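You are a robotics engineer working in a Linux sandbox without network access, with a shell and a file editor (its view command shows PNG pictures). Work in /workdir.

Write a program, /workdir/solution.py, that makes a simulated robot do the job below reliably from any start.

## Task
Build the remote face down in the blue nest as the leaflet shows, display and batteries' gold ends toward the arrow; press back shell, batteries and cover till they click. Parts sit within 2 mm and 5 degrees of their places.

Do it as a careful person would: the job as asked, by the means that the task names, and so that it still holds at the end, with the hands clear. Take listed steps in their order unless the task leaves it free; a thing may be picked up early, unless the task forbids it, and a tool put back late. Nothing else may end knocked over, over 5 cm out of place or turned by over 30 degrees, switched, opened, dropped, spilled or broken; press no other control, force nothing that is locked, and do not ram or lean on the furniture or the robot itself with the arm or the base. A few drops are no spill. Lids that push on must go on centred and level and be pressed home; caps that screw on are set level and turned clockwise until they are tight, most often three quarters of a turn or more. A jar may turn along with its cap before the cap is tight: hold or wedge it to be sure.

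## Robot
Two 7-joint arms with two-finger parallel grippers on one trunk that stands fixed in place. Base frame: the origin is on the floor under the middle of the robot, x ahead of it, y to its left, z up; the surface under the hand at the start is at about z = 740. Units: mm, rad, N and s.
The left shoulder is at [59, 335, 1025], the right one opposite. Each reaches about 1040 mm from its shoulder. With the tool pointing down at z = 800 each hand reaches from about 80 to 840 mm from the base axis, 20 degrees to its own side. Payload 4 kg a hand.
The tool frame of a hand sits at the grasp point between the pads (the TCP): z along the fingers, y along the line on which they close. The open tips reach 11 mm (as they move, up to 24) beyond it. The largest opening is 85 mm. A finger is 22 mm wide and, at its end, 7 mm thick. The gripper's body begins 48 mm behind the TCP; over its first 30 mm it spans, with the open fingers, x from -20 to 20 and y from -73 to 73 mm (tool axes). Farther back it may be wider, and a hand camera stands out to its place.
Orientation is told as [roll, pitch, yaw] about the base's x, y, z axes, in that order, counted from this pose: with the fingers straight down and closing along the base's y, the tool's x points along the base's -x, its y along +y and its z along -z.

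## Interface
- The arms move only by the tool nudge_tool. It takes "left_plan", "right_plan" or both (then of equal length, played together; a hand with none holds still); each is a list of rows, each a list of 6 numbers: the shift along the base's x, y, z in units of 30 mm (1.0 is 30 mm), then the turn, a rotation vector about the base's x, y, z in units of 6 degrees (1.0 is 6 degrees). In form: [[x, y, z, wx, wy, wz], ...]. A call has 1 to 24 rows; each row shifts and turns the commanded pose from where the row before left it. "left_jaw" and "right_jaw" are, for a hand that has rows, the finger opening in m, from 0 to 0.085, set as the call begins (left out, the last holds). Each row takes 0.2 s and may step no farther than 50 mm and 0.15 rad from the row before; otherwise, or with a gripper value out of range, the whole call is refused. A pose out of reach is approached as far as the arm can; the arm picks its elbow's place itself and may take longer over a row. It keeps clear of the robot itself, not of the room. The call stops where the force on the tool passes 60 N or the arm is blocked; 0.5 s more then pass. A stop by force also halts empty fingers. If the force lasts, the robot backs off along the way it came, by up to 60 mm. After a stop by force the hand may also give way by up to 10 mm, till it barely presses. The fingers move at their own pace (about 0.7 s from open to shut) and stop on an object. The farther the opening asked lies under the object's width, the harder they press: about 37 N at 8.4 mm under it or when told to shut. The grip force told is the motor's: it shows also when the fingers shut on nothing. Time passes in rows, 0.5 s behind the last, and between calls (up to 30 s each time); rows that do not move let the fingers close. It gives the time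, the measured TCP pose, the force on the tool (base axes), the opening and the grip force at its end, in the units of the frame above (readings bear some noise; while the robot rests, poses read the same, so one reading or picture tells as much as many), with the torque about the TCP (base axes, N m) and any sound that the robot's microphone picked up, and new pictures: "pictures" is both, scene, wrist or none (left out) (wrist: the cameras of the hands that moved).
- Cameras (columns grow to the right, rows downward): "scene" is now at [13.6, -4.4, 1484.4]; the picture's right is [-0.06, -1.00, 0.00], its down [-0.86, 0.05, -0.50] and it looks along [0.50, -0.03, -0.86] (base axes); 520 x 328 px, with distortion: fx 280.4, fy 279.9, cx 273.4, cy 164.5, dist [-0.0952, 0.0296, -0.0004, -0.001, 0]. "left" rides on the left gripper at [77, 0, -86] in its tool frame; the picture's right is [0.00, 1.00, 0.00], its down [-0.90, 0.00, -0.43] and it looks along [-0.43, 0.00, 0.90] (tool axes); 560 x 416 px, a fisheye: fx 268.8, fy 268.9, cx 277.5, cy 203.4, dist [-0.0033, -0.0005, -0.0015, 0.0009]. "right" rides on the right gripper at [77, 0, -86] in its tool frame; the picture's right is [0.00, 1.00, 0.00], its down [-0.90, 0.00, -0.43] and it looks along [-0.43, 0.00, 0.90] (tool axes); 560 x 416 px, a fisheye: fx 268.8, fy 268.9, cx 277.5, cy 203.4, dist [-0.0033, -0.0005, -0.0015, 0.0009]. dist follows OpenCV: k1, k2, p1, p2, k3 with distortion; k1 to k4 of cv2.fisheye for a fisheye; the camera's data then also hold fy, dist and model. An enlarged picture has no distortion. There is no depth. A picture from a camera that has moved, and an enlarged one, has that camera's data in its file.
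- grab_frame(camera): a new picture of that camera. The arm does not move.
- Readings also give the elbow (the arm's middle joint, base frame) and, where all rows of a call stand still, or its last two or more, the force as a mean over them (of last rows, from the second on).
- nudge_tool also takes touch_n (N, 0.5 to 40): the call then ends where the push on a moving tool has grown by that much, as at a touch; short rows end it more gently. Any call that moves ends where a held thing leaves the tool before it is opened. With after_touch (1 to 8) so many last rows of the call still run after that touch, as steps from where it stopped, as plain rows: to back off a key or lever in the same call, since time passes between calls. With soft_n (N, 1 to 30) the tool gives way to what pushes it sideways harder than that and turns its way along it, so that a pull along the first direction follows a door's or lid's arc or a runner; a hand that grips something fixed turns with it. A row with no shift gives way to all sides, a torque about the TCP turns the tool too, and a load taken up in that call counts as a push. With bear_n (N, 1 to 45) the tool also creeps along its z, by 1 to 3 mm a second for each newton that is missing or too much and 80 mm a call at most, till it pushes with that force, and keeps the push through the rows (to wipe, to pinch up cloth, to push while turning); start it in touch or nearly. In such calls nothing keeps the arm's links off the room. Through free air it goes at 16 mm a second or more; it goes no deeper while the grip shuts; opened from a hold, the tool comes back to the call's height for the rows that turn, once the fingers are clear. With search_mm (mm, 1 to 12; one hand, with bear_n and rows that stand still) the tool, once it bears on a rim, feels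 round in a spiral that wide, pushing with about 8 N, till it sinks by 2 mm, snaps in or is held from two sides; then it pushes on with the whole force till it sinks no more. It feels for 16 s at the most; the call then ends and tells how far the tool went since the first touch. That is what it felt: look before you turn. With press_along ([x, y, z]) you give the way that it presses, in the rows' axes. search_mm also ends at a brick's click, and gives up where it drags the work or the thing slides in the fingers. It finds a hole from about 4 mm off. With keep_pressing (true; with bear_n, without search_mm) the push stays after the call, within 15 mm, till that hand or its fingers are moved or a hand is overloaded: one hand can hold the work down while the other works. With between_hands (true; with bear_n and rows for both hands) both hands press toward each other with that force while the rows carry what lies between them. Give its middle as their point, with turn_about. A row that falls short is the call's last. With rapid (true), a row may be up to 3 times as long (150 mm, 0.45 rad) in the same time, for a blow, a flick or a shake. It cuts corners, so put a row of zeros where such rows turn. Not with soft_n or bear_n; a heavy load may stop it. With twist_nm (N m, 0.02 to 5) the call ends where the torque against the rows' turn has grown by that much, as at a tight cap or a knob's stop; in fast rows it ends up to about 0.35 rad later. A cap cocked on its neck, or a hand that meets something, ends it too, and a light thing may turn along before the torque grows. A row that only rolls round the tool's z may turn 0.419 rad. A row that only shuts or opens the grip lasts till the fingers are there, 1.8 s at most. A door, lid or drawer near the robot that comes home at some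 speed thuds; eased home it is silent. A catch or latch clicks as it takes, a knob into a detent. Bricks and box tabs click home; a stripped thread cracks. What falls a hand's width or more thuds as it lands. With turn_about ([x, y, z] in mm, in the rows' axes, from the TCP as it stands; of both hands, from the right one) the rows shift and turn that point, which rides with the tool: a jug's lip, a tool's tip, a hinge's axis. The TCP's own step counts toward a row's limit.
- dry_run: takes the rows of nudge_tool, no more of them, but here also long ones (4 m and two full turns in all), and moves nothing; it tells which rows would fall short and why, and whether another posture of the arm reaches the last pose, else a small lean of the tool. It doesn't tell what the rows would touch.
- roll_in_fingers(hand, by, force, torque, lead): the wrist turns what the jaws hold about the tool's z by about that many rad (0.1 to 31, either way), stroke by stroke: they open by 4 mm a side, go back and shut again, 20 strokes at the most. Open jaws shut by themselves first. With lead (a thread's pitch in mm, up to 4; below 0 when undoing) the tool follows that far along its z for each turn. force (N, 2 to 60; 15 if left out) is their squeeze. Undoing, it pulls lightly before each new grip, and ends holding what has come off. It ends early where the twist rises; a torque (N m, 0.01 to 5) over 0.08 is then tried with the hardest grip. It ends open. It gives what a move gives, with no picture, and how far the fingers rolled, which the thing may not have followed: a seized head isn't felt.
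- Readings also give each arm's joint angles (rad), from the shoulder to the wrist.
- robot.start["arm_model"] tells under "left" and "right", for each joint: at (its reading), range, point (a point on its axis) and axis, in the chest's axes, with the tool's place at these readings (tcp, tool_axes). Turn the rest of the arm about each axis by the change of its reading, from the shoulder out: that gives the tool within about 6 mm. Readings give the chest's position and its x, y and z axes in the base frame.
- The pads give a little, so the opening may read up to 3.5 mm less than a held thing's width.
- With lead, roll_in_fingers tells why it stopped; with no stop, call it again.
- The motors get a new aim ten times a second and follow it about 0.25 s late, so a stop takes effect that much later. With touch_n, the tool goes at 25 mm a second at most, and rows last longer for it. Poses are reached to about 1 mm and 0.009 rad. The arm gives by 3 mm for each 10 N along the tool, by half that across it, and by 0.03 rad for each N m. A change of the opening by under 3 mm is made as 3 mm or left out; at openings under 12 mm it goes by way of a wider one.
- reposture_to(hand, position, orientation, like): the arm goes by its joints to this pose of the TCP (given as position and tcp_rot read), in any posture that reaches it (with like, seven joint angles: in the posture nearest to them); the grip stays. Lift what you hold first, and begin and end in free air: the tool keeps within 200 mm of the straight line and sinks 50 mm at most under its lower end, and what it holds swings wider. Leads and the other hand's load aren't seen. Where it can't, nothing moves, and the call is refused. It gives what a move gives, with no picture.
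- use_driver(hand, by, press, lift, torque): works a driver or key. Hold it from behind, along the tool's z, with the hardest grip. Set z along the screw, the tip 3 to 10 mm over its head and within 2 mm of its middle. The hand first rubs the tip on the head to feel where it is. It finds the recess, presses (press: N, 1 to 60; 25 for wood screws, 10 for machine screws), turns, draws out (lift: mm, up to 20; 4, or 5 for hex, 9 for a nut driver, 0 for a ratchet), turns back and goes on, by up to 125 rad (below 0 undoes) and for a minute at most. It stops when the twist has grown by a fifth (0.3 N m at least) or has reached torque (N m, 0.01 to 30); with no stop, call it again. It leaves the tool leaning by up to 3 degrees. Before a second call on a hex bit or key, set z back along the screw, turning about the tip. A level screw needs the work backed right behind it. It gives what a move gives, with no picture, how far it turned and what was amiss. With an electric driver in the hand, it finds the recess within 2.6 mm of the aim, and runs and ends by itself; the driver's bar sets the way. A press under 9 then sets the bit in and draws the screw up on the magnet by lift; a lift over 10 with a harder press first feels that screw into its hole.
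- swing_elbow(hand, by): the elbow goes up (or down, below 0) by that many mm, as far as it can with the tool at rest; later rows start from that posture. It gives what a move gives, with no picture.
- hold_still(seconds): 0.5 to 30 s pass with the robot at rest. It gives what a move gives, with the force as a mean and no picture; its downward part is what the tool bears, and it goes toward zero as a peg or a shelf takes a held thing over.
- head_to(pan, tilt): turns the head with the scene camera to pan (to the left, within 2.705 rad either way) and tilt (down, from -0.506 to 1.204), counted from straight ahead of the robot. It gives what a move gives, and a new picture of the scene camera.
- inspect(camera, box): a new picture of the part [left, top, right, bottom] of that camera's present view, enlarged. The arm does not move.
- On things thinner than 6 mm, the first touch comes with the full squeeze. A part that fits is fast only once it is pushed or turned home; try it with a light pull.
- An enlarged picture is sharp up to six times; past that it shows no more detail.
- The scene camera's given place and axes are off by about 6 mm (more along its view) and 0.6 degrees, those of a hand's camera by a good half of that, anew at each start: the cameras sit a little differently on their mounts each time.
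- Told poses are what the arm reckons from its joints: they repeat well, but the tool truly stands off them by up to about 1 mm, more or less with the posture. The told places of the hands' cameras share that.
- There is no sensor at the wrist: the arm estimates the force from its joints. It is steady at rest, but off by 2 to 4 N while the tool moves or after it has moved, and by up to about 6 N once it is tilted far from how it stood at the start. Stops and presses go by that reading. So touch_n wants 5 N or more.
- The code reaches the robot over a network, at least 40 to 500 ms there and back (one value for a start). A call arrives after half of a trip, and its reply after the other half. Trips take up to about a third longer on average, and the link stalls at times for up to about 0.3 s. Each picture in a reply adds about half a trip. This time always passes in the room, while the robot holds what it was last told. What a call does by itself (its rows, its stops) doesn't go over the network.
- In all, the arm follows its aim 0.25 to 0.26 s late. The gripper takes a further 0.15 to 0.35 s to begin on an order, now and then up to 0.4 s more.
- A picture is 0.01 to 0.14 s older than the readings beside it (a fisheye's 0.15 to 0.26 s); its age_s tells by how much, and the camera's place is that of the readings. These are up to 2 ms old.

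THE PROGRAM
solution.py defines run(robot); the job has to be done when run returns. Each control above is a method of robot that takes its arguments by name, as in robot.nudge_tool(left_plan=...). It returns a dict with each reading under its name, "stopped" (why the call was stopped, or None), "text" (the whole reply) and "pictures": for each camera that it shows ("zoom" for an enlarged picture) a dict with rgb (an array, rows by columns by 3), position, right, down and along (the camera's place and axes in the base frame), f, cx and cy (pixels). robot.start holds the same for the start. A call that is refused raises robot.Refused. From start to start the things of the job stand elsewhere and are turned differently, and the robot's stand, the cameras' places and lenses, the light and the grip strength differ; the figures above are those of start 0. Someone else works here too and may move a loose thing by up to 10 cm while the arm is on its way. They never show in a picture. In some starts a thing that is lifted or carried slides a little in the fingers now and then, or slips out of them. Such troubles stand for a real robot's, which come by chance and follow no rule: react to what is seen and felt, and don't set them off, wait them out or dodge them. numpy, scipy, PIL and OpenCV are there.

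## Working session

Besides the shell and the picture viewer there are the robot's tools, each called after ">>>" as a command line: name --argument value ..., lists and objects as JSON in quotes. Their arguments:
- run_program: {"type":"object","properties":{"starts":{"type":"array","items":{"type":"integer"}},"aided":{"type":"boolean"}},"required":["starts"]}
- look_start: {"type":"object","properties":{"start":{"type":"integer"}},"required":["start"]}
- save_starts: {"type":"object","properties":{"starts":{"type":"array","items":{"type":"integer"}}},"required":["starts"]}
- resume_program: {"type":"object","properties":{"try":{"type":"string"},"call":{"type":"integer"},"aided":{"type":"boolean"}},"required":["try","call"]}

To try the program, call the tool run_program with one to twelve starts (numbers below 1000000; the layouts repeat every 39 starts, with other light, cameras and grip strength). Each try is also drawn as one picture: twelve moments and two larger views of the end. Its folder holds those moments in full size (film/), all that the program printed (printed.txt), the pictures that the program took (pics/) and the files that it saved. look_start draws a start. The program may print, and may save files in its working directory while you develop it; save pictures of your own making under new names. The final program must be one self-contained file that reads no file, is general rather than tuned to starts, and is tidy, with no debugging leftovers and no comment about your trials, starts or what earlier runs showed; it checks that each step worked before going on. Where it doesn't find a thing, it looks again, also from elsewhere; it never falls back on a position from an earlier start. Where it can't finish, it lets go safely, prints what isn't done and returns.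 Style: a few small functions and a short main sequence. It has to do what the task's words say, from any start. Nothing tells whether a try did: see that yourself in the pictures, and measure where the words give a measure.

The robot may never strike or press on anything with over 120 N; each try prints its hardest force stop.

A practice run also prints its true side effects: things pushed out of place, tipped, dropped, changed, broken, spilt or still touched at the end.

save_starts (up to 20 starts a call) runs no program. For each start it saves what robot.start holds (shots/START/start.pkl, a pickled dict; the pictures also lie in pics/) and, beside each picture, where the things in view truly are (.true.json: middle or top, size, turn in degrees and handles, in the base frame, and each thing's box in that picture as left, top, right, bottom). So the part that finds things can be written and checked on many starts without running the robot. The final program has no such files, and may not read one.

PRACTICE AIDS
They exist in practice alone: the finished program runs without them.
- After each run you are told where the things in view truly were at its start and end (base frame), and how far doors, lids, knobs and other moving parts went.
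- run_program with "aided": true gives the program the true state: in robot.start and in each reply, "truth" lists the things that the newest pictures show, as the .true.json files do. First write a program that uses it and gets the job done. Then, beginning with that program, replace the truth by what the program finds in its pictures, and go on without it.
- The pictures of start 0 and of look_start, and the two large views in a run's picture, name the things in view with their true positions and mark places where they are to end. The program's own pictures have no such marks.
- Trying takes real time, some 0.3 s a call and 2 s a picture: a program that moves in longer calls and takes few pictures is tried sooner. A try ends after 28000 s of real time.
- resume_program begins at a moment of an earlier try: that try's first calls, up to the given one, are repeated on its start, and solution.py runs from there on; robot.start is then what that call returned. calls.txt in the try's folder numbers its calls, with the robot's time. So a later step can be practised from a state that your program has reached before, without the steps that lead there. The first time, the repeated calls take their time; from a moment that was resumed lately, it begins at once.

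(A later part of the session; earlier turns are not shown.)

```bash
cd /workdir && cat src/5_task.py
```

```text
# ---------------------------------------------------------------- handling parts


@dataclass(eq=False)
class Grasp:
    """hand: the hand's pose in the part's frame."""
    arm: Arm
    hand: np.ndarray
    width: float
    cost: float = 0.0


def grip_pose(shape, grip, lean, roll=0.0):
    """The hand's pose in the part's frame, with both fingertips down at the best level."""
    x, y, yaw, width = grip
    hand = pose(x, y, 0, yaw) @ pose(roll=roll) @ pose(pitch=lean) @ pose(-np.clip(lean / 2, -8, 8), 0, tip(width) - 3)
    ends = carried(hand, fingertips(width, width))[:, 2].reshape(2, 4, -1)[:, 0]
    return raised(hand, shape.hold[0] - ends.min(1).max())


def grasps(bench, part, leans=(0, 12, -12, 22, -22, 32, -32)):
    """The ways to take the part where it lies, the best first."""
    found = []
    for grip in part.shape.grips:
        slope = six(part.pose @ pose(yaw=grip[2]))[5]
        for lean, roll in product(leans, (0, -slope / 2, -slope) if abs(slope) > 3 else (0,)):
            hand = part.pose @ grip_pose(part.shape, grip, lean, roll)
            rise = max(0, bench.clash(carried(hand, fingertips(grip[3], grip[3] + 6)), part))
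            hand = inv(part.pose) @ raised(hand, rise)
            cost = 8 * (rise / np.ptp(part.shape.hold)) ** 2 + norm(grip[:2]) / 40
            cost += 2 * (lean / 30) ** 2 + 3 * (roll / 8) ** 2
            cost += sum(6 * np.exp(-norm(six(inv(hand) @ tried)) / 20) for tried in part.failed)
            found += [Grasp(arm, hand, grip[3], cost + bench.strain(arm, part.pose @ hand)) for arm in bench.arms]
    return sorted((grasp for grasp in found if grasp.cost < np.inf), key=lambda grasp: grasp.cost)


def setting_cost(bench, part, grasp, goal, drop=0.0):
    """How awkward it is to set the part down at the goal with that grasp."""
    hand = goal @ grasp.hand
    fingers = np.split(carried(hand, fingertips(grasp.width, grasp.width + 5)), 2)
    least, most = sorted(max(0, bench.clash(finger, part)) for finger in fingers)
    return bench.strain(grasp.arm, hand) + most / 2 + 6 * max(0, most - drop) + 10 * max(0, most - least - 0.8)


def pick(bench, part, grasp):
    """Grips the part, after a last look from right above it."""
    arm = grasp.arm
    part.failed.append(grasp.hand)
    bench.travel(arm, raised(part.pose @ grasp.hand, 40), grasp.width + 22)
    view = arm.look(part.pose[:3, 3], 2 * max(part.shape.size) + 40)
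    seen, agreement = best_fit([view], part.shape, part.pose, (1, 1, 0.1, 1, 0.1, 0.1))
    if agreement < 0.35:
        raise Setback(f'the {part.name} has moved')
    hand = seen @ grasp.hand
    arm.move(raised(hand, 28), opening=grasp.width + 6, rest=3)
    arm.move(raised(hand, 14), raised(hand, -0.7 * min(3, len(part.failed))), step=4, touch_n=7)
    arm.move(opening=grasp.width - (4 if grasp.width > 15 else 8), rest=5)
    if abs(arm.opening - grasp.width + 0.3) > 2:
        let_go(arm, grasp.width + 6)
        raise Setback(f'the grip on the {part.name} missed')
    bench.held = part, grasp
    part.failed.pop()
    held = inv(arm.pose) @ seen
    grasp.hand = inv(pose(y=-carried(held, [*grasp.hand[:2, 3], 0])[1]) @ held)


def carry(bench, goal, height):
    """Lifts the held part gently and brings it over the goal."""
    _, grasp = bench.held
    grasp.arm.move(raised(grasp.arm.aim, 12), step=4)
    bench.travel(grasp.arm, raised(goal @ grasp.hand, height))


def let_go(arm, opening):
    arm.move(opening=opening, rest=4)
    arm.move(raised(arm.aim, 15), step=5)


def release(bench, goal):
    part, grasp = bench.held
    part.pose, bench.held = goal, None
    let_go(grasp.arm, grasp.width + 5)


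def lower(bench, goal):
    """Lowers the held part onto the goal and lets go. Fingers that land first are eased off before they open."""
    _, grasp = bench.held
    arm, hand = grasp.arm, goal @ grasp.hand
    arm.move(raised(hand, -3), step=2, touch_n=6)
    if arm.pose[2, 3] > hand[2, 3] + 2:
        arm.move(raised(hand, arm.pose[2, 3] - hand[2, 3] + 1))
    release(bench, goal)


def slot_in(bench, goal):
    """Lowers the held window into its slot; where it meets the rim, lifts it and tries a little to the side.
    The hand is eased off before it opens, as a push on the very end of the shell would tip it."""
    part, grasp = bench.held
    for x, y in [(0, 0)] + sorted(product((0, 0.6, -0.6, 1.2, -1.2), (0, 0.7, -0.7)), key=norm):
        hand = pose(x, y) @ goal @ grasp.hand
        for _ in range(2):
            grasp.arm.move(raised(hand, 4.5), step=4, rest=2)
        grasp.arm.move(raised(hand, -2), step=2, touch_n=6)
        height = grasp.arm.pose[2, 3] - hand[2, 3]
        if height < 1.3:
            grasp.arm.move(raised(hand, height), step=2, touch_n=6)
            return release(bench, goal)
    raise Setback(f'the {part.name} did not go into its slot')


def measure_grip(bench):
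    """Sees how the held part sits in the fingers. Gives the view, with the part blanked."""
    part, grasp = bench.held
    shape, guess = part.shape, grasp.arm.pose @ inv(grasp.hand)
    along, aside, _ = abs(carried(inv(grasp.hand), shape.edges[:, :3])).T
    squash = 1 - abs(grasp.hand[:2, 1]) * max(0, 1 - grasp.arm.opening / grasp.width) * (shape is KEYPAD)
    view = grasp.arm.look(guess[:3, 3], 200)
    free = ((along > 16) | (aside < grasp.width / 2 - 0.7)) & view.shows(carried(guess, shape.edges[:, [0, 1, 3]]))
    shape = replace(shape, edges=shape.edges[free] * [*squash, 1, 1, 1, 1, 1])
    sway, bob = shape.sway / 8, min(4, max(shape.size) / 15)
    seen, agreement = fit([view], shape, guess, (2, 1.2, 0.7, 0.5), (1.5, 0.7, 0.3, 1.5, sway, sway / 2))
    slid, better = fit([view], shape, guess, (8, 5, 3, 2, 1.2, 0.7, 0.5), (6, 2, bob, 8, 6 * sway, 2 * sway))
    if better > agreement + 0.15:
        seen, agreement = slid, better
    if agreement < 0.3:
        raise Setback(f'the {part.name} is not in the fingers as it should be')
    grasp.hand = inv(seen) @ view.hand
    view.blank(shape, seen)
    return view


def insert(bench, seat):
    """Brings the held part over its seat, lines it up by sight and sets it in."""
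    part, grasp = bench.held
    goal = raised(seat, part.proud)
    carry(bench, goal, 26)
    for height in (11, 8):
        goal = raised(inv(drift(bench, [measure_grip(bench)])) @ seat, part.proud)
        if setting_cost(bench, part, grasp, goal, part.drop + 2) > 25:
            raise Setback(f'the {part.name} cannot be set in as it is held')
        grasp.arm.move(raised(goal @ grasp.hand, height), step=8, rest=2)
    (slot_in if part.shape is WINDOW else lower)(bench, goal)


def free_spots(bench, part, room, yaws=(0, 90, -90, 180)):
    """Level poses on the bare table before the trays, with that much room at the part's sides."""
    length, width, _ = np.add(part.shape.size, (22, room, 0))
    outline = np.array(spots(np.linspace(-length, length, 15), np.linspace(-width, width, 13), 0.5))
    poses = [pose(bench.nest[0, 3] + x, y, TABLE, yaw)
             for x, y, yaw in product(range(-305, -120, 35), range(-315, 316, 35), yaws)]
    return [raised(T, -part.shape.underside[0, 2]) for T in poses if bench.clash(carried(T, outline), part) < 0]


def best_way(bench, part, options, goals, drop=0.0, worth=lambda goal: 0):
    """The cost, grasp and goal that go best together."""
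    ways = [(grasp.cost + setting_cost(bench, part, grasp, goal, drop) + worth(goal), grasp, goal)
            for grasp, goal in product(options, goals)]
    return min(ways, key=lambda way: way[0], default=(np.inf, None, None))


def remoteness(goal):
    return norm(goal[:2, 3] - [450, 0]) / 150 + abs(six(goal)[3]) / 90


def set_aside(bench, part, goals=None, worth=remoteness):
    """Moves the part, or the one in the fingers, to one of the goals or any free spot that both arms reach."""
    options = [bench.held[1]] if bench.held else grasps(bench, part)[:8]
    for room in (22, 15, 8):
        nearest = sorted(goals or free_spots(bench, part, room), key=worth)[:60]
        cost, grasp, goal = best_way(bench, part, options, nearest, 6, worth)
        if cost < np.inf:
            break
        goals = None
    else:
        raise Setback(f'there is no way to move the {part.name} aside')
    if not bench.held:
        pick(bench, part, grasp)
    carry(bench, goal, 22)
    lower(bench, goal)


def can_slide_out(bench, part):
    """Whether the part lies flat on the table among the fixtures, with a free way toward the robot."""
    x, _, z = carried(inv(bench.nest), part.pose[:3, 3])
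    way = np.vstack([carried(pose(-shift) @ part.pose, 0.8 * part.shape.underside) for shift in (15, 30, 45)])
    return x > -150 and z < -8 and part.shape is not WINDOW and bench.clash(way, part) < 2.5


def fetch(bench, part):
    """Takes the part to its seat; or, if no grasp suits both places, to a spot from where one will."""
    options = grasps(bench, part)
    if norm(bench.offset(part, part.pose)[:3]) < 5 and not any(grasp.cost < 8 + 8 * part.coaxed for grasp in options):
        part.coaxed += 1
        return slide(bench, part, part.pose @ inv(pose(*bench.offset(part, part.pose))))
    if not any(grasp.cost < 5 for grasp in options) and can_slide_out(bench, part):
        return slide(bench, part, pose(-45) @ part.pose)
    seats = bench.seats(part)
    cost, grasp, goal = best_way(bench, part, options, [raised(seat, part.proud) for seat in seats], part.drop)
    if not options or cost > options[0].cost + 12:
        return set_aside(bench, part)
    pick(bench, part, grasp)
    insert(bench, raised(goal, -part.proud))


def reach_to_press(bench, point):
    """Brings the shut fingertips of the handier arm over a point. Gives that arm and its pose at the point."""
    ways = [(arm, pose(*point) @ grip_pose(RIM, (0, 0, yaw, 0), lean)) for arm in bench.arms
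            for yaw in six(bench.shell)[3] + np.array([0, 180]) for lean in (0, 12, -12, 22, -22, 32, -32)]
    arm, hand = min(ways, key=lambda way: bench.strain(*way) + way[0].distance(way[1]) / 800)
    bench.travel(arm, raised(hand, 25), 0)
    arm.move(raised(hand, 5), step=10, rest=2)
    return arm, hand


def press(bench, part):
    arm, hand = reach_to_press(bench, carried(part.pose, [0, 0, part.shape.size[2]]))
    clicks = arm.clicks
    arm.move(raised(hand, -38), step=2, touch_n=36)
    arm.move(raised(hand, 15), step=6)
    part.clicked |= arm.clicks > clicks
    part.pose = raised(part.pose, -part.proud) if part.clicked else part.pose


def slide(bench, part, goal, x=0):
    """Slides a part to the goal under the fingertips, which bear on it at that x. As the arm gives, it aims beyond."""
    patch = carried(part.pose, spots((x - 10, x, x + 10), (-6, 0, 6), 0))
    arm, hand = reach_to_press(bench, patch.mean(0) + [0, 0, bench.clash(patch)])
    arm.move(raised(hand, -8), step=2, touch_n=7)
    pressing, way = raised(arm.aim, -2.5), (goal - part.pose)[:2, 3]
    beyond = pose(*way / (norm(way) + 0.3)) @ level(goal)
    arm.move(pressing, beyond @ inv(level(part.pose)) @ pressing, step=0.7, rest=2, touch_n=20)
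    arm.move(raised(arm.aim, 20), step=4)
    part.pose = goal


def best_swing(bench, part):
    """The cost, grasp and goal with which a fallen part is best swung up onto its edge where it lies."""
    def roomy(grasp):
        hand, lane = part.pose @ grasp.hand, list(product([32], range(-70, 71, 20), range(40, 161, 20)))
        return bench.strain(grasp.arm, hand) < 9 and bench.clash(carried(hand, lane), part) < 0
    (length, _, height), swing = part.shape.size, SWING[part.shape]
    middle = abs(pose(pitch=swing)[2]) @ [length, 0, height / 2, 0]
    goals = [part.pose @ pose(z=middle, pitch=pitch) @ pose(z=-height / 2) for pitch in (swing, -swing)]
    return best_way(bench, part, filter(roomy, grasps(bench, part, [68])), goals, 1)


def stand_up(bench, part):
    """Takes a fallen part with the hand lying low on its side, swings it up and sets it on its edge.
    The window stays standing; the display tips on over."""
    cost, grasp, goal = best_swing(bench, part)
    if cost > 25 or on_nest(bench, part):
        part.failed.clear()
        goals = [T for T in free_spots(bench, part, 22, (90, -90)) if best_swing(bench, replace(part, pose=T))[0] < 19]
        return set_aside(bench, part, goals)
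    spot = part.pose
    pick(bench, part, grasp)
    carry(bench, goal, 22)
    lower(bench, goal)
    part.shape, part.pose = part.upright, spot


# ---------------------------------------------------------------- freeing a wedged display
# A thin part (the host) can be caught between the display's glass and its frame. It yields only to a steady push.


def backings(bench, host, caught):
    """Poses in which the nest and a tray back the host while the display is pushed out of its side: across the mouth
    of the gap between them or, if the display is too near its end for that, aslant with the other end in the gap."""
    length, width, _ = host.shape.size
    end, side = -np.sign(caught[0, 3]), np.sign(caught[1, 3])
    span = end * carried(caught, DISPLAY.underside)[:, 0]
    if span.min() > 13 - length:
        square = pose(yaw=-90 * side) @ pose(-caught[0, 3], -side * (width + 13))
        return [bench.nest @ pose(-94.6, y, -11) @ square for y in (GAP, -GAP)]
    found = []
    for y, depth in product((GAP, -GAP), min(78, length - span.max() - 11) - np.array([0, 4, 8, 12])):
        slant = np.degrees(np.arcsin(min(1, 51.5 / np.hypot(depth, 2 * width))) - np.arctan2(2 * width, depth))
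        corner = bench.nest @ pose(-94.6, y + 25.75 * end * side, -11, 90 - end * (90 + side * slant))
        found.append(corner @ pose(end * (depth - length), -side * width))
    return found


def brace(bench, host, display, caught):
    """Takes the host to a backing, or first clears a part away from there."""
    lane = spots(caught[0, 3] + np.arange(-24, 25, 6), np.sign(caught[1, 3]) * np.arange(-60, 151, 5), 0)
    loose = [other for other in bench.others(host, display) if not other.done]

    def covers(shape, T, goal):
        return sunk(carried(goal, [*host.shape.underside, *lane]), T, shape.boxes, 10) > -999

    def blockers(goal):
        return [other for other in loose if covers(other.shape, other.pose, goal)]
    goals = backings(bench, host, caught)
    goal = min(goals, key=lambda goal: len(blockers(goal)) + norm(goal[:2, 3] - [450, 0]) / 1000)
    for other in blockers(goal)[:1]:
        locate(bench, other)
        if other in blockers(goal):
            set_aside(bench, other, [T for T in free_spots(bench, other, 22) if not covers(other.shape, T, goal)])
        return
    goals = [other for other in goals if norm(other[:2, 3] - goal[:2, 3]) < 30]
    set_aside(bench, host, goals, lambda other: norm(other[:2, 3] - goal[:2, 3]) / 4)


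def footholds(bench, host, caught):
    """Hand poses and openings at which the fingertips stand on the host right behind the display: shut at the middle of
    an edge that lies square, else astride the hindmost corner. The hand leans the way that it is to push."""
    frame = pose(*caught[:2, 3], host.shape.boxes[0, 4], 90 * np.sign(caught[1, 3]))
    x, y, _ = carried(inv(frame) @ caught, np.array(rect(-22, 22, -19, 19, 0, 0, ANY, 0, 0.25))[:, :3]).T
    square = abs((six(caught)[3] + 45) % 90 - 45) < 10
    for depth in (0,) if square else (4, 6, 8, 10, 12, 14, 1.5):
        chord = np.zeros(1) if square else y[x < x.min() + depth]
        middle, opening = (chord.min() + chord.max()) / 2, 0 if square else min(np.ptp(chord) + 2, 32)
        met = x[abs(abs(y - middle) - opening / 2 - 3.5) < 4.4].min()
        hand = frame @ pose(met - 4.2, middle, 3, 0, 22) @ pose(-8, 0, tip(opening) - 3)
        tips = carried(hand, fingertips(opening, opening))
        if all(abs(sunk(tips, np.eye(4), host.shape.boxes, rim)) < 0.5 for rim in (0.5, -0.5)):
            yield from ((host.pose @ hand @ pose(yaw=yaw), opening) for yaw in (0, 180))


def lean_on(bench, arm, way, weight):
    """Pushes steadily for some minutes, bearing down with that weight, till what resists gives way or moves no more.
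    The arm yields like a spring, so the lead of its aim sets the force."""
    start, gone, loaded, free = arm.aim, 0.0, [], False
    while not free and len(loaded) < 20 and (len(loaded) < 5 or gone > loaded[-5] + 0.5):
        lead = gone + 28
        if arm.move(pose(*way * lead) @ start, step=1.5, touch_n=40)['stopped']:
            break
        force = arm.read(bench.robot.hold_still(seconds=20 if loaded else 1))[arm.name + '_wrist_force']
        start, gone = raised(start, np.clip((force[2] - weight) / 2, -2, 3)), (arm.pose - start)[:3, 3] @ way
        free = gone > (lead - 6 if loaded else 40)
        if loaded or gone < lead - 12:
            loaded.append(gone)
    relaxed = pose(*way * ((arm.pose - start)[:3, 3] @ way - 3)) @ start
    for _ in range(2):
        arm.move(relaxed, step=2, rest=2, touch_n=40)


def push_out(bench, host, caught):
    """Pushes the display sideways off the host."""
    holds = list(footholds(bench, host, caught))[:2]
    ways = [(arm, *hold) for hold, arm in product(holds, bench.arms) if bench.strain(arm, hold[0]) < np.inf]
    if not ways:
        return set_aside(bench, host, free_spots(bench, host, 45))
    arm, hand, opening = min(ways, key=lambda way: bench.strain(*way[:2]))
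    bench.travel(arm, raised(hand, 25), opening)
    arm.move(raised(hand, 7), step=8, rest=2)
    arm.move(raised(hand, -4), step=2, touch_n=6)
    weight = 24 if opening else 10
    arm.move(raised(arm.aim, -0.6 * weight), step=2, touch_n=40)
    lean_on(bench, arm, level(host.pose)[:3, 1] * np.sign(caught[1, 3]), weight)
    arm.move(raised(arm.aim, 25), step=4, touch_n=40)


def work_loose(bench, host, display, caught):
    """Looks whether the display has stayed with the host. If so, takes the next step to get it out."""
    locate(bench, host)
    if not examine(bench, display, host.pose @ caught):
        locate(bench, display)
    caught = inv(host.pose) @ display.pose
    bench.wedge = (host, display, caught) if tangled(host, display) and caught[2, 3] > -3.5 else None
    if not bench.wedge:
        return
    if any((abs(six(inv(goal) @ host.pose)) < [10, 20, 1.5, 10, 3, 3]).all() for goal in backings(bench, host, caught)):
        push_out(bench, host, caught)
    else:
        brace(bench, host, display, caught)


def untangle(bench, host, display):
    """Lifts the host away from the display."""
    bench.wedge = host, display, inv(host.pose) @ display.pose
    set_aside(bench, host, free_spots(bench, host, 45))


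# ---------------------------------------------------------------- the job


def lies_on(a, b):
    """Whether a part lies on another."""
    points = carried(inv(b.pose) @ a.pose, a.shape.underside)
    within = (abs(points[:, :2]) < np.subtract(b.shape.size[:2], 1)).all(1)
    return within.any() and points[within, 2].mean() > b.shape.underside[0, 2] + 1


def tangled(host, display):
    """Whether a thin part may be caught in the display."""
    points = carried(inv(host.pose) @ display.pose, display.shape.underside)
    within = (abs(points[:, :2]) < np.subtract(host.shape.size[:2], 1)).all(1)
    return display.shape is DISPLAY and host.shape in (FRONT, BOARD) and within.any()


def on_nest(bench, part):
    return (abs(carried(inv(bench.nest) @ part.pose, part.shape.underside)[:, :2]) < [84, 38]).all(1).any()


def rides(part, shell):
    return shell.shape is FRONT and norm(six(inv(shell.pose @ part.seat) @ part.pose)[:4]) < 3


def in_the_way(bench, part):
    """A loose part that lies on the nest or on this part or is tangled with it, if there is one."""
    for other in bench.others(part):
        hinders = on_nest(bench, other) or lies_on(other, part) or tangled(other, part) or tangled(part, other)
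        if hinders and not other.done and not rides(other, part):
            return other
    return None


def clear_away(bench, part, blocker):
    locate(bench, blocker)
    if in_the_way(bench, part) is not blocker:
        return
    if tangled(part, blocker):
        untangle(bench, part, blocker)
    elif tangled(blocker, part):
        untangle(bench, blocker, part)
    else:
        set_aside(bench, blocker)


def resting(bench, part):
    """Whether the part lies on its seat, ready to be pressed."""
    x, y, z, yaw, pitch, roll = bench.offset(part, part.pose)
    straight = abs(yaw) < 4 + 2 * part.shape.rolls and np.hypot(pitch, roll) < 12
    return straight and np.hypot(x, y) < 2.2 and z < part.proud + 2.5


def seated(bench, part):
    """Whether the part is home. The display's glass rides on the edge of its opening when it is only a little off."""
    x, y, z, yaw, pitch, roll = bench.offset(part, part.pose)
    if part.proud:
        return part.clicked and resting(bench, part) and z < part.proud / 2 + 1.5
    play = 0.8 if part.shape is DISPLAY and part.settled < 4 else 1.8
    return np.hypot(x, y) < play and -2.5 < z < 1.3 and abs(yaw) < 3.5 and np.hypot(pitch, roll) < 4.2


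def ready_for(bench, part):
    """Looks whether what the part is to cover is still in its seat."""
    covered = [other for other in bench.parts if other.shape in part.covers]
    for other in covered:
        other.done = examine(bench, other, other.pose) and seated(bench, other)
    return all(other.done for other in covered)


def settle(bench, part):
    """Presses a part on the nest home or sets it in anew. If that will not do, takes it off to see under it."""
    part.settled += 1
    if (part.covers or part.proud) and not part.clicked and part.settled % 4 == 0:
        set_aside(bench, part)
    elif part.proud and resting(bench, part):
        press(bench, part)
    else:
        fetch(bench, part)


def advance(bench, part):
    """Looks at the part and takes the next action that brings it nearer to its seat."""
    locate(bench, part)
    blocker = in_the_way(bench, part)
    if blocker:
        clear_away(bench, part, blocker)
    elif part.shape is not part.upright:
        stand_up(bench, part)
    elif seated(bench, part):
        part.done = True
        if part.shape in (FRONT, BACK):
            bench.set_shell(part.pose)
    elif on_nest(bench, part):
        settle(bench, part)
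    elif ready_for(bench, part):
        fetch(bench, part)


def recover(bench):
    """After a setback, puts down what is still held and frees the hands."""
    if bench.held:
        part, grasp = bench.held
        part.failed.append(grasp.hand)
        grasp.arm.move(rest=3)
        if grasp.arm.opening > grasp.width - 2.5:
            return set_aside(bench, part)
        x, y, _, yaw, _, _ = six(grasp.arm.pose @ inv(grasp.hand))
        part.pose, bench.held = pose(x, y, TABLE + 6, yaw), None


def attempt(bench, action, *things):
    """Runs an action. Tells whether it went through."""
    try:
        action(bench, *things)
    except (Setback, bench.robot.Refused, ValueError) as setback:
        print('Setback:', setback)
        return False
    return True


def build(bench):
    if not any(attempt(bench, take_stock, shift) for shift in (0, 45, -45)):
        raise Hopeless('not everything was found')
    tries = Counter()
    while part := next((part for part in bench.parts if not part.done), None):
        step = (work_loose, *bench.wedge) if bench.wedge else (advance, part)
        tries[step[:2]] += 1
        if tries[step[:2]] > (30 if bench.wedge else 14):
            raise Hopeless('the display would not come loose' if bench.wedge else f'the {part.name} would not go in')
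        if attempt(bench, recover):
            attempt(bench, *step)


def withdraw(bench):
    """Lets go of what is still held and takes the hands away."""
    if not attempt(bench, recover) and bench.held:
        _, grasp = bench.held
        below = grasp.arm.aim @ inv(grasp.hand)
        attempt(bench, lower, raised(below, TABLE - below[2, 3]))
    for arm in bench.arms if bench.nest is not None else ():
        attempt(bench, Bench.park, arm)


def run(robot):
    bench = Bench(robot)
    try:
        build(bench)
    except Hopeless as reason:
        print('Giving up:', reason)
    withdraw(bench)
    missing = [part.name for part in bench.parts if not part.done]
    print('Not in place: ' + ', '.join(missing) if missing else 'The remote is built.')
```

```bash
cd /workdir && cat src/4_bench.py
```

```text
# ---------------------------------------------------------------- the bench


@dataclass(eq=False)
class Part:
    """seat: its place in the front shell's frame. proud: how much higher it rests until it is pressed home.
    drop: how far above its seat the fingers may have to stop. covers: the shapes that it hides or shuts in.
    shape and pose: how and where it was last seen."""
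    name: str
    upright: Shape
    seat: np.ndarray
    proud: float = 0.0
    drop: float = 0.0
    covers: tuple = ()
    shape: Shape = None
    pose: np.ndarray = None
    done: bool = False
    clicked: bool = False
    coaxed: int = 0
    settled: int = 0
    viewpoint: np.ndarray = 0
    failed: list = field(default_factory=list)

    def __post_init__(self):
        self.shape = self.shape or self.upright


class Bench:
    """What is known of the room, and the ways of the arms through it. shell: where the front shell sits or is to sit.
    held: the part in the fingers and its grasp. wedge: a part that may be caught in the display, the display and its
    pose in that part's frame."""

    def __init__(self, robot):
        self.robot, self.arms = robot, [Arm(robot, 'left'), Arm(robot, 'right')]
        self.nest = self.leaflet = self.shell = self.held = self.wedge = None
        self.parts = [
            Part('front shell', FRONT, pose()),
            Part('display', DISPLAY, pose(45.5, 0, 0.7), drop=4),
            Part('keypad', KEYPAD, pose(-13, 0, -0.9), drop=5),
            Part('infrared window', WINDOW, pose(72.3, 0, 2)),
            Part('circuit board', BOARD, pose(-1, 0, 5), covers=(DISPLAY, KEYPAD, WINDOW)),
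            Part('back shell', BACK, pose(0, 0, 4.6), proud=2, covers=(WINDOW, BOARD)),
            Part('first battery', BATTERY, pose(-46, 12, 14), proud=5),
            Part('second battery', BATTERY, pose(-46, -12, 14), proud=5),
            Part('battery cover', COVER, pose(-45, 0, 15.2), proud=2, covers=(BATTERY,))]

    def other(self, arm):
        return self.arms[arm is self.arms[0]]

    def others(self, *parts):
        return [other for other in self.parts if other not in parts and other.pose is not None]

    def seats(self, part):
        return [self.shell @ part.seat @ pose(yaw=yaw) for yaw in ((0, 180) if part.shape.twin else (0,))]

    def offset(self, part, T):
        """How a pose lies relative to the part's seat: x, y, z, yaw, pitch and roll."""
        return min((six(inv(seat) @ T) for seat in self.seats(part)), key=lambda off: abs(off[3]))

    def set_shell(self, T):
        x, y, _, yaw, _, _ = six(T)
        self.shell = pose(x, y, self.nest[2, 3], yaw)

    def clash(self, points, *parts):
        """How far the points would have to rise to clear all but those parts."""
        near = [other for other in self.others(*parts) if norm(points[:, :2] - other.pose[:2, 3], axis=1).min() < 85]
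        depths = [sunk(points, other.pose, other.shape.boxes) for other in near]
        return max([sunk(points, self.nest, FIXTURES), *depths])

    def intrusion(self, T):
        """How far a hand reaches into the leaflet; below 0 if it is clear."""
        x, y, z = carried(inv(self.leaflet) @ T, np.r_[BULK, spots((-4, 4), (-45, 45), -15)]).T
        return np.min([x - LEAFLET_SLOPE * z, 215 - abs(y), 265 - z], axis=0).max()

    def parking(self, arm):
        return pose(370, 280 * arm.side + self.nest[1, 3] / 2, 1020, 20 * arm.side)

    def strain(self, arm, T):
        """How awkward a pose is for an arm; infinite if it cannot take it."""
        bulk = carried(T, BULK)
        apart = norm(bulk[:, :2] - self.parking(self.other(arm))[:2, 3] + [30, 0], axis=1).min()
        if not arm.reaches(T) or apart < 150 or sunk(bulk, self.nest, FIXTURES, 5) > -8:
            return np.inf
        intrusion, wall = self.intrusion(T), 615 - arm.side * (arm.elbow(T)[1] - self.nest[1, 3])
        if intrusion > -10 or wall < 70 or not (10 < arm.bend(T) < 110 or arm.side * T[1, 2] > 0.85):
            return np.inf
        tight = max(0, intrusion + 35) / 5 + max(0, 130 - wall) / 15 + max(0, norm(arm.wrist(T)) - 690) / 50
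        return (tilt(T) / 30) ** 2 + tight - arm.side * T[1, 3] / 1000

    def roomy(self, arm, T):
        """The nearest pose from which the hand can turn all the way round."""
        (x, y, z), (far, middle) = cruising(T)[:3, 3], self.nest[:2, 3]
        out = np.array([min(x, far - 40), np.clip(y, middle - 330, middle + 330)]) - arm.shoulder[:2]
        swing = 310 * np.sin(np.radians(tilt(T)))
        out *= np.clip(norm(out), min(320 + swing, 510), max(700 - swing, 510)) / norm(out)
        return pose(*(arm.shoulder[:2] + out), z, *six(T)[3:])

    def travel(self, arm, T, opening=None, alone=True):
        """Goes up, across and down to a pose, with the other arm out of the way."""
        if alone:
            self.park(self.other(arm))
        if arm.awry:
            clear = self.roomy(arm, arm.aim)
            arm.move(cruising(arm.aim), raised(clear, max(0, CRUISE + 80 - clear[2, 3])), step=20, touch_n=30)
            arm.unfold()
        start, end = arm.unwound(cruising(arm.aim)), arm.unwound(cruising(T))
        straight = (pose(*way) for way in np.linspace(start, end, 20))
        grazing = self.leaflet is not None and max(map(self.intrusion, straight)) > -10
        detour = [self.roomy(arm, arm.aim), self.roomy(arm, T)] if grazing or abs(end[3] - start[3]) > 25 else []
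        arm.move(cruising(arm.aim), *detour, cruising(T), T, opening=opening, rest=2)

    def park(self, arm):
        if norm(arm.aim[:3, 3] - self.parking(arm)[:3, 3]) > 10:
            self.travel(arm, self.parking(arm), alone=False)


# ---------------------------------------------------------------- finding things


def plans_of(bench, views):
    """The views from above, for the part of the table that the leaflet does not hide."""
    def allowed(eye, points):
        shear = [[1, 0, 0], [0, 1, 0], [-LEAFLET_SLOPE, 0, 1]]
        eye, ends = carried(inv(bench.leaflet), eye) @ shear, carried(inv(bench.leaflet), points) @ shear
        crossing = eye + (ends - eye) * eye[0] / np.minimum(eye[0] - ends[..., :1], -1)
        hidden = (ends[..., 0] > 0) & (abs(crossing[..., 1]) < 215) & (crossing[..., 2] < 275)
        return ~hidden & (abs(points[..., :2] - bench.nest[:2, 3]) < [390, 600]).all(-1)
    return [Plan(view, allowed) for view in views]


def spot_nest(bench):
    """A first idea of where the nest is, from the head."""
    for pan in (0.0, 0.3, -0.3):
        bench.robot.head_to(pan=pan, tilt=0.87)
        view = View(bench.robot.inspect(camera='scene', box=[150, 44, 390, 284])['pictures']['zoom'])
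        for score, T in Plan(view, lambda eye, points: points[..., 0] < 820).search(NEST, 1):
            if score > 0.4:
                bench.nest = pose(*T[:3, 3])
                return
    raise Setback('the nest was not found')


def overlook(bench, arm, point, turn=15):
    """A wide view from high above a point of the table."""
    out = point - arm.shoulder[:2]
    out *= np.clip(norm(out), 300, 580) / norm(out)
    camera = pose(*(out + arm.shoulder[:2]), TABLE + 350, np.degrees(np.arctan2(out[1], out[0])) + turn * arm.side)
    bench.travel(arm, camera @ pose(77, 0, -86), 85)
    return arm.look(carried(camera, [110, 0, -350]), 460)


def survey(bench, shift=0):
    return [overlook(bench, arm, bench.nest[:2, 3] + [x + shift, (y + shift) * arm.side])
            for arm in bench.arms for x, y in ((-190, 330), (-10, 330), (-10, 110), (-190, 110))]


def spot_leaflet(bench, views):
    """Finds the middle of the leaflet's foot, by the white within its outline."""
    feet = [bench.nest @ pose(x, y, -12, yaw)
            for x, y, yaw in product(range(80, 230, 7), range(-192, 193, 12), range(-21, 22, 3))]

    def whiteness(inset):
        rim = spots([inset], range(-200, 201, 20), max(0, inset) / LEAFLET_SLOPE)
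        rim += [(z * LEAFLET_SLOPE, (210 - inset) * side, z) for z in range(10, 135, 13) for side in (1, -1)]
        points = np.array([carried(foot, rim) for foot in feet])
        shown = [view.shows(points) for view in views]
        white = sum(sample(colour_share(view.tints, 'white'), view.pixels(points)) * mask
                    for view, mask in zip(views, shown))
        return (white / np.maximum(sum(shown), 1)).mean(1)
    scores = whiteness(4) - whiteness(-7)
    if scores.max() < 0.25:
        raise Setback('the leaflet was not found')
    bench.leaflet = feet[scores.argmax()]


def viewpoint(bench, arm, target, turn, aside, distance=175):
    """A pose from which the hand's camera looks down at a point, leaning toward the shoulder as far as is needed."""
    out = target - arm.shoulder
    frame = pose(*target, np.degrees(np.arctan2(out[1], out[0])))
    hand = pose(yaw=turn * arm.side) @ pose(77 - 0.22 * distance, aside, distance - 86)
    return min((frame @ pose(pitch=-lean) @ hand for lean in range(0, 41, 4)), key=lambda T: bench.strain(arm, T))


def close_views(bench, part, target, size):
    """Two views of a point from side by side: the easiest to take, but not those that were last taken of the part."""
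    ways = []
    for arm, turn, middle in product(bench.arms, (30, 105, 180, 255), (0, 45, -45)):
        poses = [viewpoint(bench, arm, target, turn, middle + aside) for aside in (-42, 42)]
        cost = sum(bench.strain(arm, T) for T in poses) + arm.distance(poses[0]) / 400 + abs(middle) / 45
        ways.append((cost + 2 * (norm(poses[0] - part.viewpoint) < 10), arm, poses))
    cost, arm, poses = min(ways, key=lambda way: way[0])
    part.viewpoint, views = poses[0], []
    for T in poses if cost < np.inf else ():
        bench.travel(arm, T, 85)
        views.append(arm.look(target, size))
    return views


def measure_nest(bench, plans):
    """Sets both hands' cameras right on the nest, and takes the nest's pose from them."""
    found = candidates(plans, NEST)
    if not found:
        raise Setback('the nest was not found')
    x, y, _, yaw, _, _ = six(found[0][1])
    bench.nest, seen = pose(x, y, TABLE + 12, yaw), []
    for arm in bench.arms:
        views = []
        for turn, aside, distance in ((30, 0, 260), (30, -30, 175), (120, 0, 175), (210, 30, 175), (295, 0, 175)):
            T = viewpoint(bench, arm, bench.nest[:3, 3], turn, aside, distance)
            if bench.strain(arm, T) < np.inf:
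                bench.travel(arm, T, 85)
                views.append(arm.look(bench.nest[:3, 3], 230))
        seen.append(calibrate(arm, views, bench.nest))
    bench.nest = bench.shell = seen[0] @ pose(*six(inv(seen[0]) @ seen[1]) / 2)


def overlapped(bench, part, T):
    """The other parts within whose outline the middle of a pose lies."""
    return [other for other in bench.others(part) if sunk(T[None, :3, 3], other.pose, other.shape.boxes) > -999]


def doubtful(bench, part, T):
    """Whether what looks like the part at that pose may well be a piece of another part."""
    astray = norm(bench.offset(part, T)[:2]) > 10
    return part.upright is not DISPLAY and any(
        not other.done or astray and sunk(T[None, :3, 3], other.pose, other.shape.boxes) > 4
        for other in overlapped(bench, part, T))


def leads(bench, part, plans):
    """Where the plans' views may show the part, the likeliest first: score, shape and pose."""
    found = []
    for shape in filter(None, (part.upright, FALLEN.get(part.upright))):
        for score, T in candidates(plans, shape):
            within = overlapped(bench, part, T)
            taken = any(other.shape is shape for other in within)
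            if not taken and all(norm(T[:3, 3] - lead[2][:3, 3]) > 8 or lead[1] is not shape for lead in found):
                found.append((score / (2 if within and part.upright is not DISPLAY else 1), shape, T))
    return sorted((lead for lead in found if lead[0] > 0.12), key=lambda lead: -lead[0])


def drift(bench, views):
    """What to apply to poses from these views so that the nest in them comes to lie on the known one."""
    return bench.nest @ inv(fit(views, NEST, bench.nest, (2, 1.2, 0.7, 0.5), (0.7, 0.7, 0.5, 0.2, 0.1, 0.1))[0])


def examine(bench, part, guess):
    """Looks closely where the part should be. Tells whether it was there."""
    at_nest = norm(guess[:2, 3] - bench.nest[:2, 3]) < 85
    middle, size = (bench.nest, 230) if at_nest else (guess, 2 * max(part.shape.size) + 70)
    views = close_views(bench, part, middle[:3, 3], size)
    if not views:
        return False
    if at_nest and bench.parts[0].done and part.shape not in (BACK, COVER):
        follow_shell(bench, views)

    def check(shape, T):
        off = bench.offset(part, T)
        seen, T = (IN_PLACE.get(shape, shape), raised(T, max(0, -off[2]))) if norm(off[:4]) < 4 else (shape, T)
        T, agreement = best_fit(views, seen, T, (5, 5, seen.bob, 8, seen.sway, seen.sway))
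        buried = soft(sunk(carried(T, shape.underside), bench.nest, FIXTURES, -2) - shape.hollow, 2, 4)
        score = agreement * (0.6 + 0.4 * colour_score(views, seen, T)) * (1 - 0.4 * buried)
        return score * (0.8 if doubtful(bench, part, T) else 1) - seen.least, shape, T
    best = check(part.shape, guess)
    if best[0] < 0.28:
        found = leads(bench, part, plans_of(bench, views))[:4]
        best = max([best] + [check(shape, T) for _, shape, T in found], key=lambda lead: lead[0])
    if best[0] < 0:
        return False
    _, part.shape, part.pose = best
    if at_nest:
        part.pose = drift(bench, views) @ part.pose
    return True


def follow_shell(bench, views):
    """Updates where the shell sits within the play of the nest. If one end rides on the nest's blocks, it is slid back;
    if it is gone, the work begins anew."""
    front, back = (next(part for part in bench.parts if part.shape is shape) for shape in (FRONT, BACK))
    top, shape = (back, BACK) if back.done else (front, RIM)
    shift = drift(bench, views)
    guess = inv(shift) @ bench.shell @ top.seat
    T, agreement = fit(views, shape, guess, (1.5, 1, 0.7, 0.5), (1, 1, 0.2, 0.6, 0.05, 0.05))
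    for pitch in (1.5, -1.5) if agreement < 0.96 and top.coaxed < 5 else ():
        riding, better = best_fit(views, shape, T @ pose(z=2, pitch=pitch), (4, 4, 2, 3, 2, 3))
        off = inv(bench.nest @ top.seat) @ shift @ riding
        if better > max(0.7, agreement + 0.04) and carried(off, shape.underside)[:, 2].max() > 2.8:
            top.pose, top.coaxed, bench.shell = shift @ riding, top.coaxed + 1, bench.nest
            slide(bench, top, bench.nest @ top.seat @ inv(off), 58 * np.sign(off[2, 0]))
            top.pose = bench.nest @ top.seat
            raise Setback('the shell had left its seat')
    if agreement > 0.38:
        bench.set_shell(shift @ T)
    elif not back.done:
        for part in bench.parts:
            part.pose, part.done = None if part.done and part is not front else part.pose, False
        bench.shell = bench.nest
        raise Setback('the front shell has left the nest')


def locate(bench, part):
    """Finds the part: where it was last seen, else round there, else anywhere on the table."""
    last = part.pose
    if last is not None and examine(bench, part, last):
        return
    part.pose = None
    for shift in (0, 60) if last is None else (None, 0, 60):
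        if shift is None:
            arm = min(bench.arms, key=lambda arm: norm(arm.shoulder - last[:3, 3]))
            views = [overlook(bench, arm, last[:2, 3] + [-70, y]) for y in (-50, 50)]
        else:
            views = survey(bench, shift)
        for _, part.shape, T in leads(bench, part, plans_of(bench, views))[:3]:
            if examine(bench, part, T):
                return
    raise Setback(f'the {part.name} was not found')


def take_stock(bench, shift):
    """Finds the nest and all parts."""
    for arm in bench.arms:
        arm.unfold()
    spot_nest(bench)
    views = survey(bench, shift)
    spot_leaflet(bench, views)
    measure_nest(bench, plans_of(bench, views))
    plans, unsure = plans_of(bench, views), []
    for part in sorted(bench.parts, key=lambda part: -part.shape.size[0]):
        score, part.shape, part.pose = (leads(bench, part, plans) or [(0, part.shape, None)])[0]
        if score < 0.3:
            unsure.append(part)
    for part in unsure:
        with suppress(Setback):
            locate(bench, part)
```

```bash
cd /workdir && cat dev/resume.py dev/e_156.py build.sh src/9_debug.py; tail -30 runs/061_start156/calls.txt | cut -c1-200; ls runs/061_start156
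```

```text
# appended after the debug build: RUN, SETUP(bench) must be defined before
import re
_init = Arm.__init__
def _init2(self, robot, name):
    start = robot.hold_still(seconds=0.5); start['pictures'] = robot.grab_frame(camera=name)['pictures']
    class R: pass
    R.start = start
    _init(self, R, name); self.robot = robot
Arm.__init__ = _init2
def take_stock(b, shift):
    B[0] = b
    st = pickle.load(open(f'/workdir/runs/{RUN}/state.pkl', 'rb')); txt = open(f'/workdir/runs/{RUN}/dbg.txt').read()
    b.nest = b.shell = st['nest']; b.leaflet = st['leaflet']
    for a, c in zip(b.arms, st['cal']): a.camera_error = c
    for p in b.parts:
        m = re.search(r'^    ' + p.name + r' (\w+) \[(.*?)\]', txt, re.M)
        if m: p.shape = globals()[m[1]]; p.pose = b.nest @ pose(*map(float, m[2].split()))
    print('nest', six(b.nest), 'leaflet', _rel(b.leaflet))
    SETUP(b)
RUN='060_start156'
def SETUP(b):
    f, d = b.parts[0], b.parts[1]
    f.pose = b.nest @ pose(-108.9, -73.2, -11.5, 0.3)
    c = pose(-36.7, -25.8, -0.2, 148.6, 1.9, -2.1)
    d.pose = f.pose @ c
    b.wedge = f, d, c
_advance = advance
def advance(bench, part):
    if part is bench.parts[2] or bench.parts[1].done: raise Hopeless('enough')
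    _advance(bench, part)
_work = work_loose
COUNT = [0]
def work_loose(bench, *a):
    COUNT[0] += 1
    if COUNT[0] > 8: raise Hopeless('enough')
    _work(bench, *a)
#!/bin/sh
# build.sh [debug]
cd /workdir && cat src/[1-5]_*.py > solution.py
[ "$1" = debug ] && cat src/9_debug.py >> solution.py
python -m py_compile solution.py && wc -l solution.py


# ================= DEBUG (not part of the final program)
import pickle, traceback, time as _time, sys as _sys
np.set_printoptions(suppress=True, linewidth=220, precision=2)
import io
_out, _print = io.StringIO(), print
def print(*a): _print(*a, file=_out)
LOG, TAG, B, MOVES = [], ['start'], [None], []
def _rel(T):
    b = B[0]
    return six(inv(b.nest) @ T).round(1) if b and b.nest is not None and T is not None else None
_read = Arm.read
def _read2(self, reply):
    self.reply = reply
    return _read(self, reply)
Arm.read = _read2
_look = Arm.look
def _look2(self, target, size):
    v = _look(self, target, size)
    v.index = len(LOG)
    LOG.append(dict(rgb=v.rgb, f=v.focal, cx=v.centre[0], cy=v.centre[1], position=v.told[:3, 3], right=v.told[:3, 0], down=v.told[:3, 1], along=v.told[:3, 2],
                    tag=' '.join(TAG[-2:]), hand=self.name, H=v.hand, jaw=v.opening, truth=self.reply.get('truth'), fits=[], cal=self.camera_error))
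    return v
Arm.look = _look2
_move = Arm.move
def _move2(self, *g, **k):
    try:
        return _move(self, *g, **k)
    finally:
        r = self.reply; h = self.name
        MOVES.append((h, self.pose, r[h + '_elbow'], r[h + '_joint angles'], B[0].nest if B[0] else None))
        heard = [l for l in r['text'].split('\n') if 'heard' in l]
        if r['stopped'] or heard or 'touch_n' in k or 'bear_n' in k or (not g and 'opening' in k) or (g and norm(g[-1][:3, 3] - self.pose[:3, 3]) > 2):
            print(f"      mv {h[0]} t{r['time']:.0f}", _rel(self.pose), 'miss', (self.pose[:3, 3] - g[-1][:3, 3]).round(1) if g else '', 'F', r[h + '_wrist_force'], 'w', r[h + '_grip_width'], r[h + '_finger_force'], (r['stopped'] or '')[:90 if 'search_mm' not in k else 400], heard or '', r['text'][:300].replace(chr(10), '|') if 'bear_n' in k else '')
Arm.move = _move2

_rep = Arm.unfold
def _rep2(self):
    _rep(self); print('      unfold', self.name, six(self.pose).round(), self.reply[self.name + '_joint angles'], self.reply['stopped'])
Arm.unfold = _rep2
_fit = fit
NAMES = {id(v): k for k, v in list(globals().items()) if isinstance(v, Shape)}
NAMES.update({id(v): NAMES[id(k)] for k, v in IN_PLACE.items()})
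def fit(views, shape, guess, *a, **k):
    T, q = _fit(views, shape, guess, *a, **k)
    who = _sys._getframe(1).f_code.co_name
    if who == 'measure_grip': NAMES[id(shape)] = NAMES[id(B[0].held[0].shape)]
    if who not in ('<genexpr>', '<listcomp>', 'candidates', 'calibrate', 'best_fit'): _note(who, views, shape, guess, T, q)
    return T, q
def _note(who, views, shape, guess, T, q):
    for v in views:
        if hasattr(v, 'index'): LOG[v.index]['fits'].append((who, NAMES.get(id(shape)), T, q, guess))
    print(f"      fit {who} {NAMES.get(id(shape))} {[getattr(v, 'index', -1) for v in views]} q{q:.2f}", _rel(T), 'd', six(inv(guess) @ T).round(1))
_best_fit = best_fit
def best_fit(views, shape, guess, *a):
    T, q = _best_fit(views, shape, guess, *a)
    _note(_sys._getframe(1).f_code.co_name, views, shape, guess, T, q)
    return T, q
def _wrap(name):
    f = globals()[name]
    def g(*a, **k):
        part = next((x for x in a if isinstance(x, Part)), None)
        if isinstance(a[0], Bench): B[0] = a[0]
        gr = next((x for x in a if isinstance(x, Grasp)), None)
        if name in ('push_out', 'brace'): print('      caught', six(a[-1]).round(1), 'host', _rel(a[1].pose))
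        print('  ' * (len(TAG) - 1) + name, part.name if part else '', (gr.arm.name, six(gr.hand).round(1), gr.width, round(gr.cost, 1)) if gr else '')
        TAG.append(name + (' ' + part.name.split()[0] if part else ''))
        try:
            return f(*a, **k)
        finally:
            TAG.pop()
            b = B[0]
            if name == 'locate' and part.pose is not None:
                off = b.offset(part, part.pose)
                print('      =>', part.name, NAMES[id(part.shape)], _rel(part.pose), ('off %s' % off.round(1)) if norm(off[:2]) < 30 else '')
            if name == 'take_stock' and b.nest is not None:
                print('nest', six(b.nest), 'leaflet', _rel(b.leaflet), [six(arm.camera_error) for arm in b.arms])
                for p in b.parts: print('   ', p.name, NAMES[id(p.shape)], _rel(p.pose))
    globals()[name] = g
for _n in ('take_stock', 'measure_nest', 'survey', 'locate', 'pick', 'insert', 'set_aside', 'press', 'stand_up', 'slide', 'untangle', 'work_loose', 'brace', 'push_out'):
    if _n in globals(): _wrap(_n)
_run = run
def run(robot):
    try:
        _run(robot)
    except Exception:
        traceback.print_exc(file=_out)
    finally:
        for z in LOG: z['rgb'] = cv2.imencode('.jpg', np.ascontiguousarray(z['rgb']), [1, 97])[1]
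        pickle.dump(LOG, open('log.pkl', 'wb'))
        pickle.dump(MOVES, open('moves.pkl', 'wb'))
        b = B[0]
        if b: pickle.dump(dict(nest=b.nest, leaflet=b.leaflet, cal=[a.camera_error for a in b.arms], parts=[(NAMES[id(p.shape)], p.pose) for p in b.parts]), open('state.pkl', 'wb'))
        print('cpu', round(_time.process_time()), 'MB', __import__('resource').getrusage(0).ru_maxrss // 1024, 'pictures', len(LOG), 'done', [p.name for p in b.parts if p.done] if b else None)
        open('dbg.txt', 'w').write(_out.getvalue())
        _print(_out.getvalue().splitlines()[-2][:60])
795 1856.2 s nudge_tool
796 1856.3 s inspect
797 1859.3 s nudge_tool
798 1861.7 s nudge_tool
799 1861.8 s inspect
800 1864.2 s nudge_tool
801 1864.2 s inspect
802 1866.9 s nudge_tool
803 1867.0 s inspect
804 1869.0 s nudge_tool
805 1869.1 s inspect
806 1875.0 s nudge_tool
807 1878.0 s nudge_tool
808 1878.1 s inspect
809 1880.2 s nudge_tool
810 1880.2 s inspect
811 1882.8 s nudge_tool
812 1882.9 s inspect
813 1885.0 s nudge_tool
814 1885.1 s inspect
815 1887.9 s nudge_tool
816 1890.7 s nudge_tool
817 1890.8 s inspect
818 1892.9 s nudge_tool
819 1893.0 s inspect
820 1895.6 s nudge_tool
821 1895.7 s inspect
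822 1897.7 s nudge_tool
823 1897.8 s inspect
824 1903.7 s nudge_tool
calls.txt
dbg.txt
film
film.png
log.pkl
moves.pkl
pics
printed.txt
solution.py
state.pkl
```

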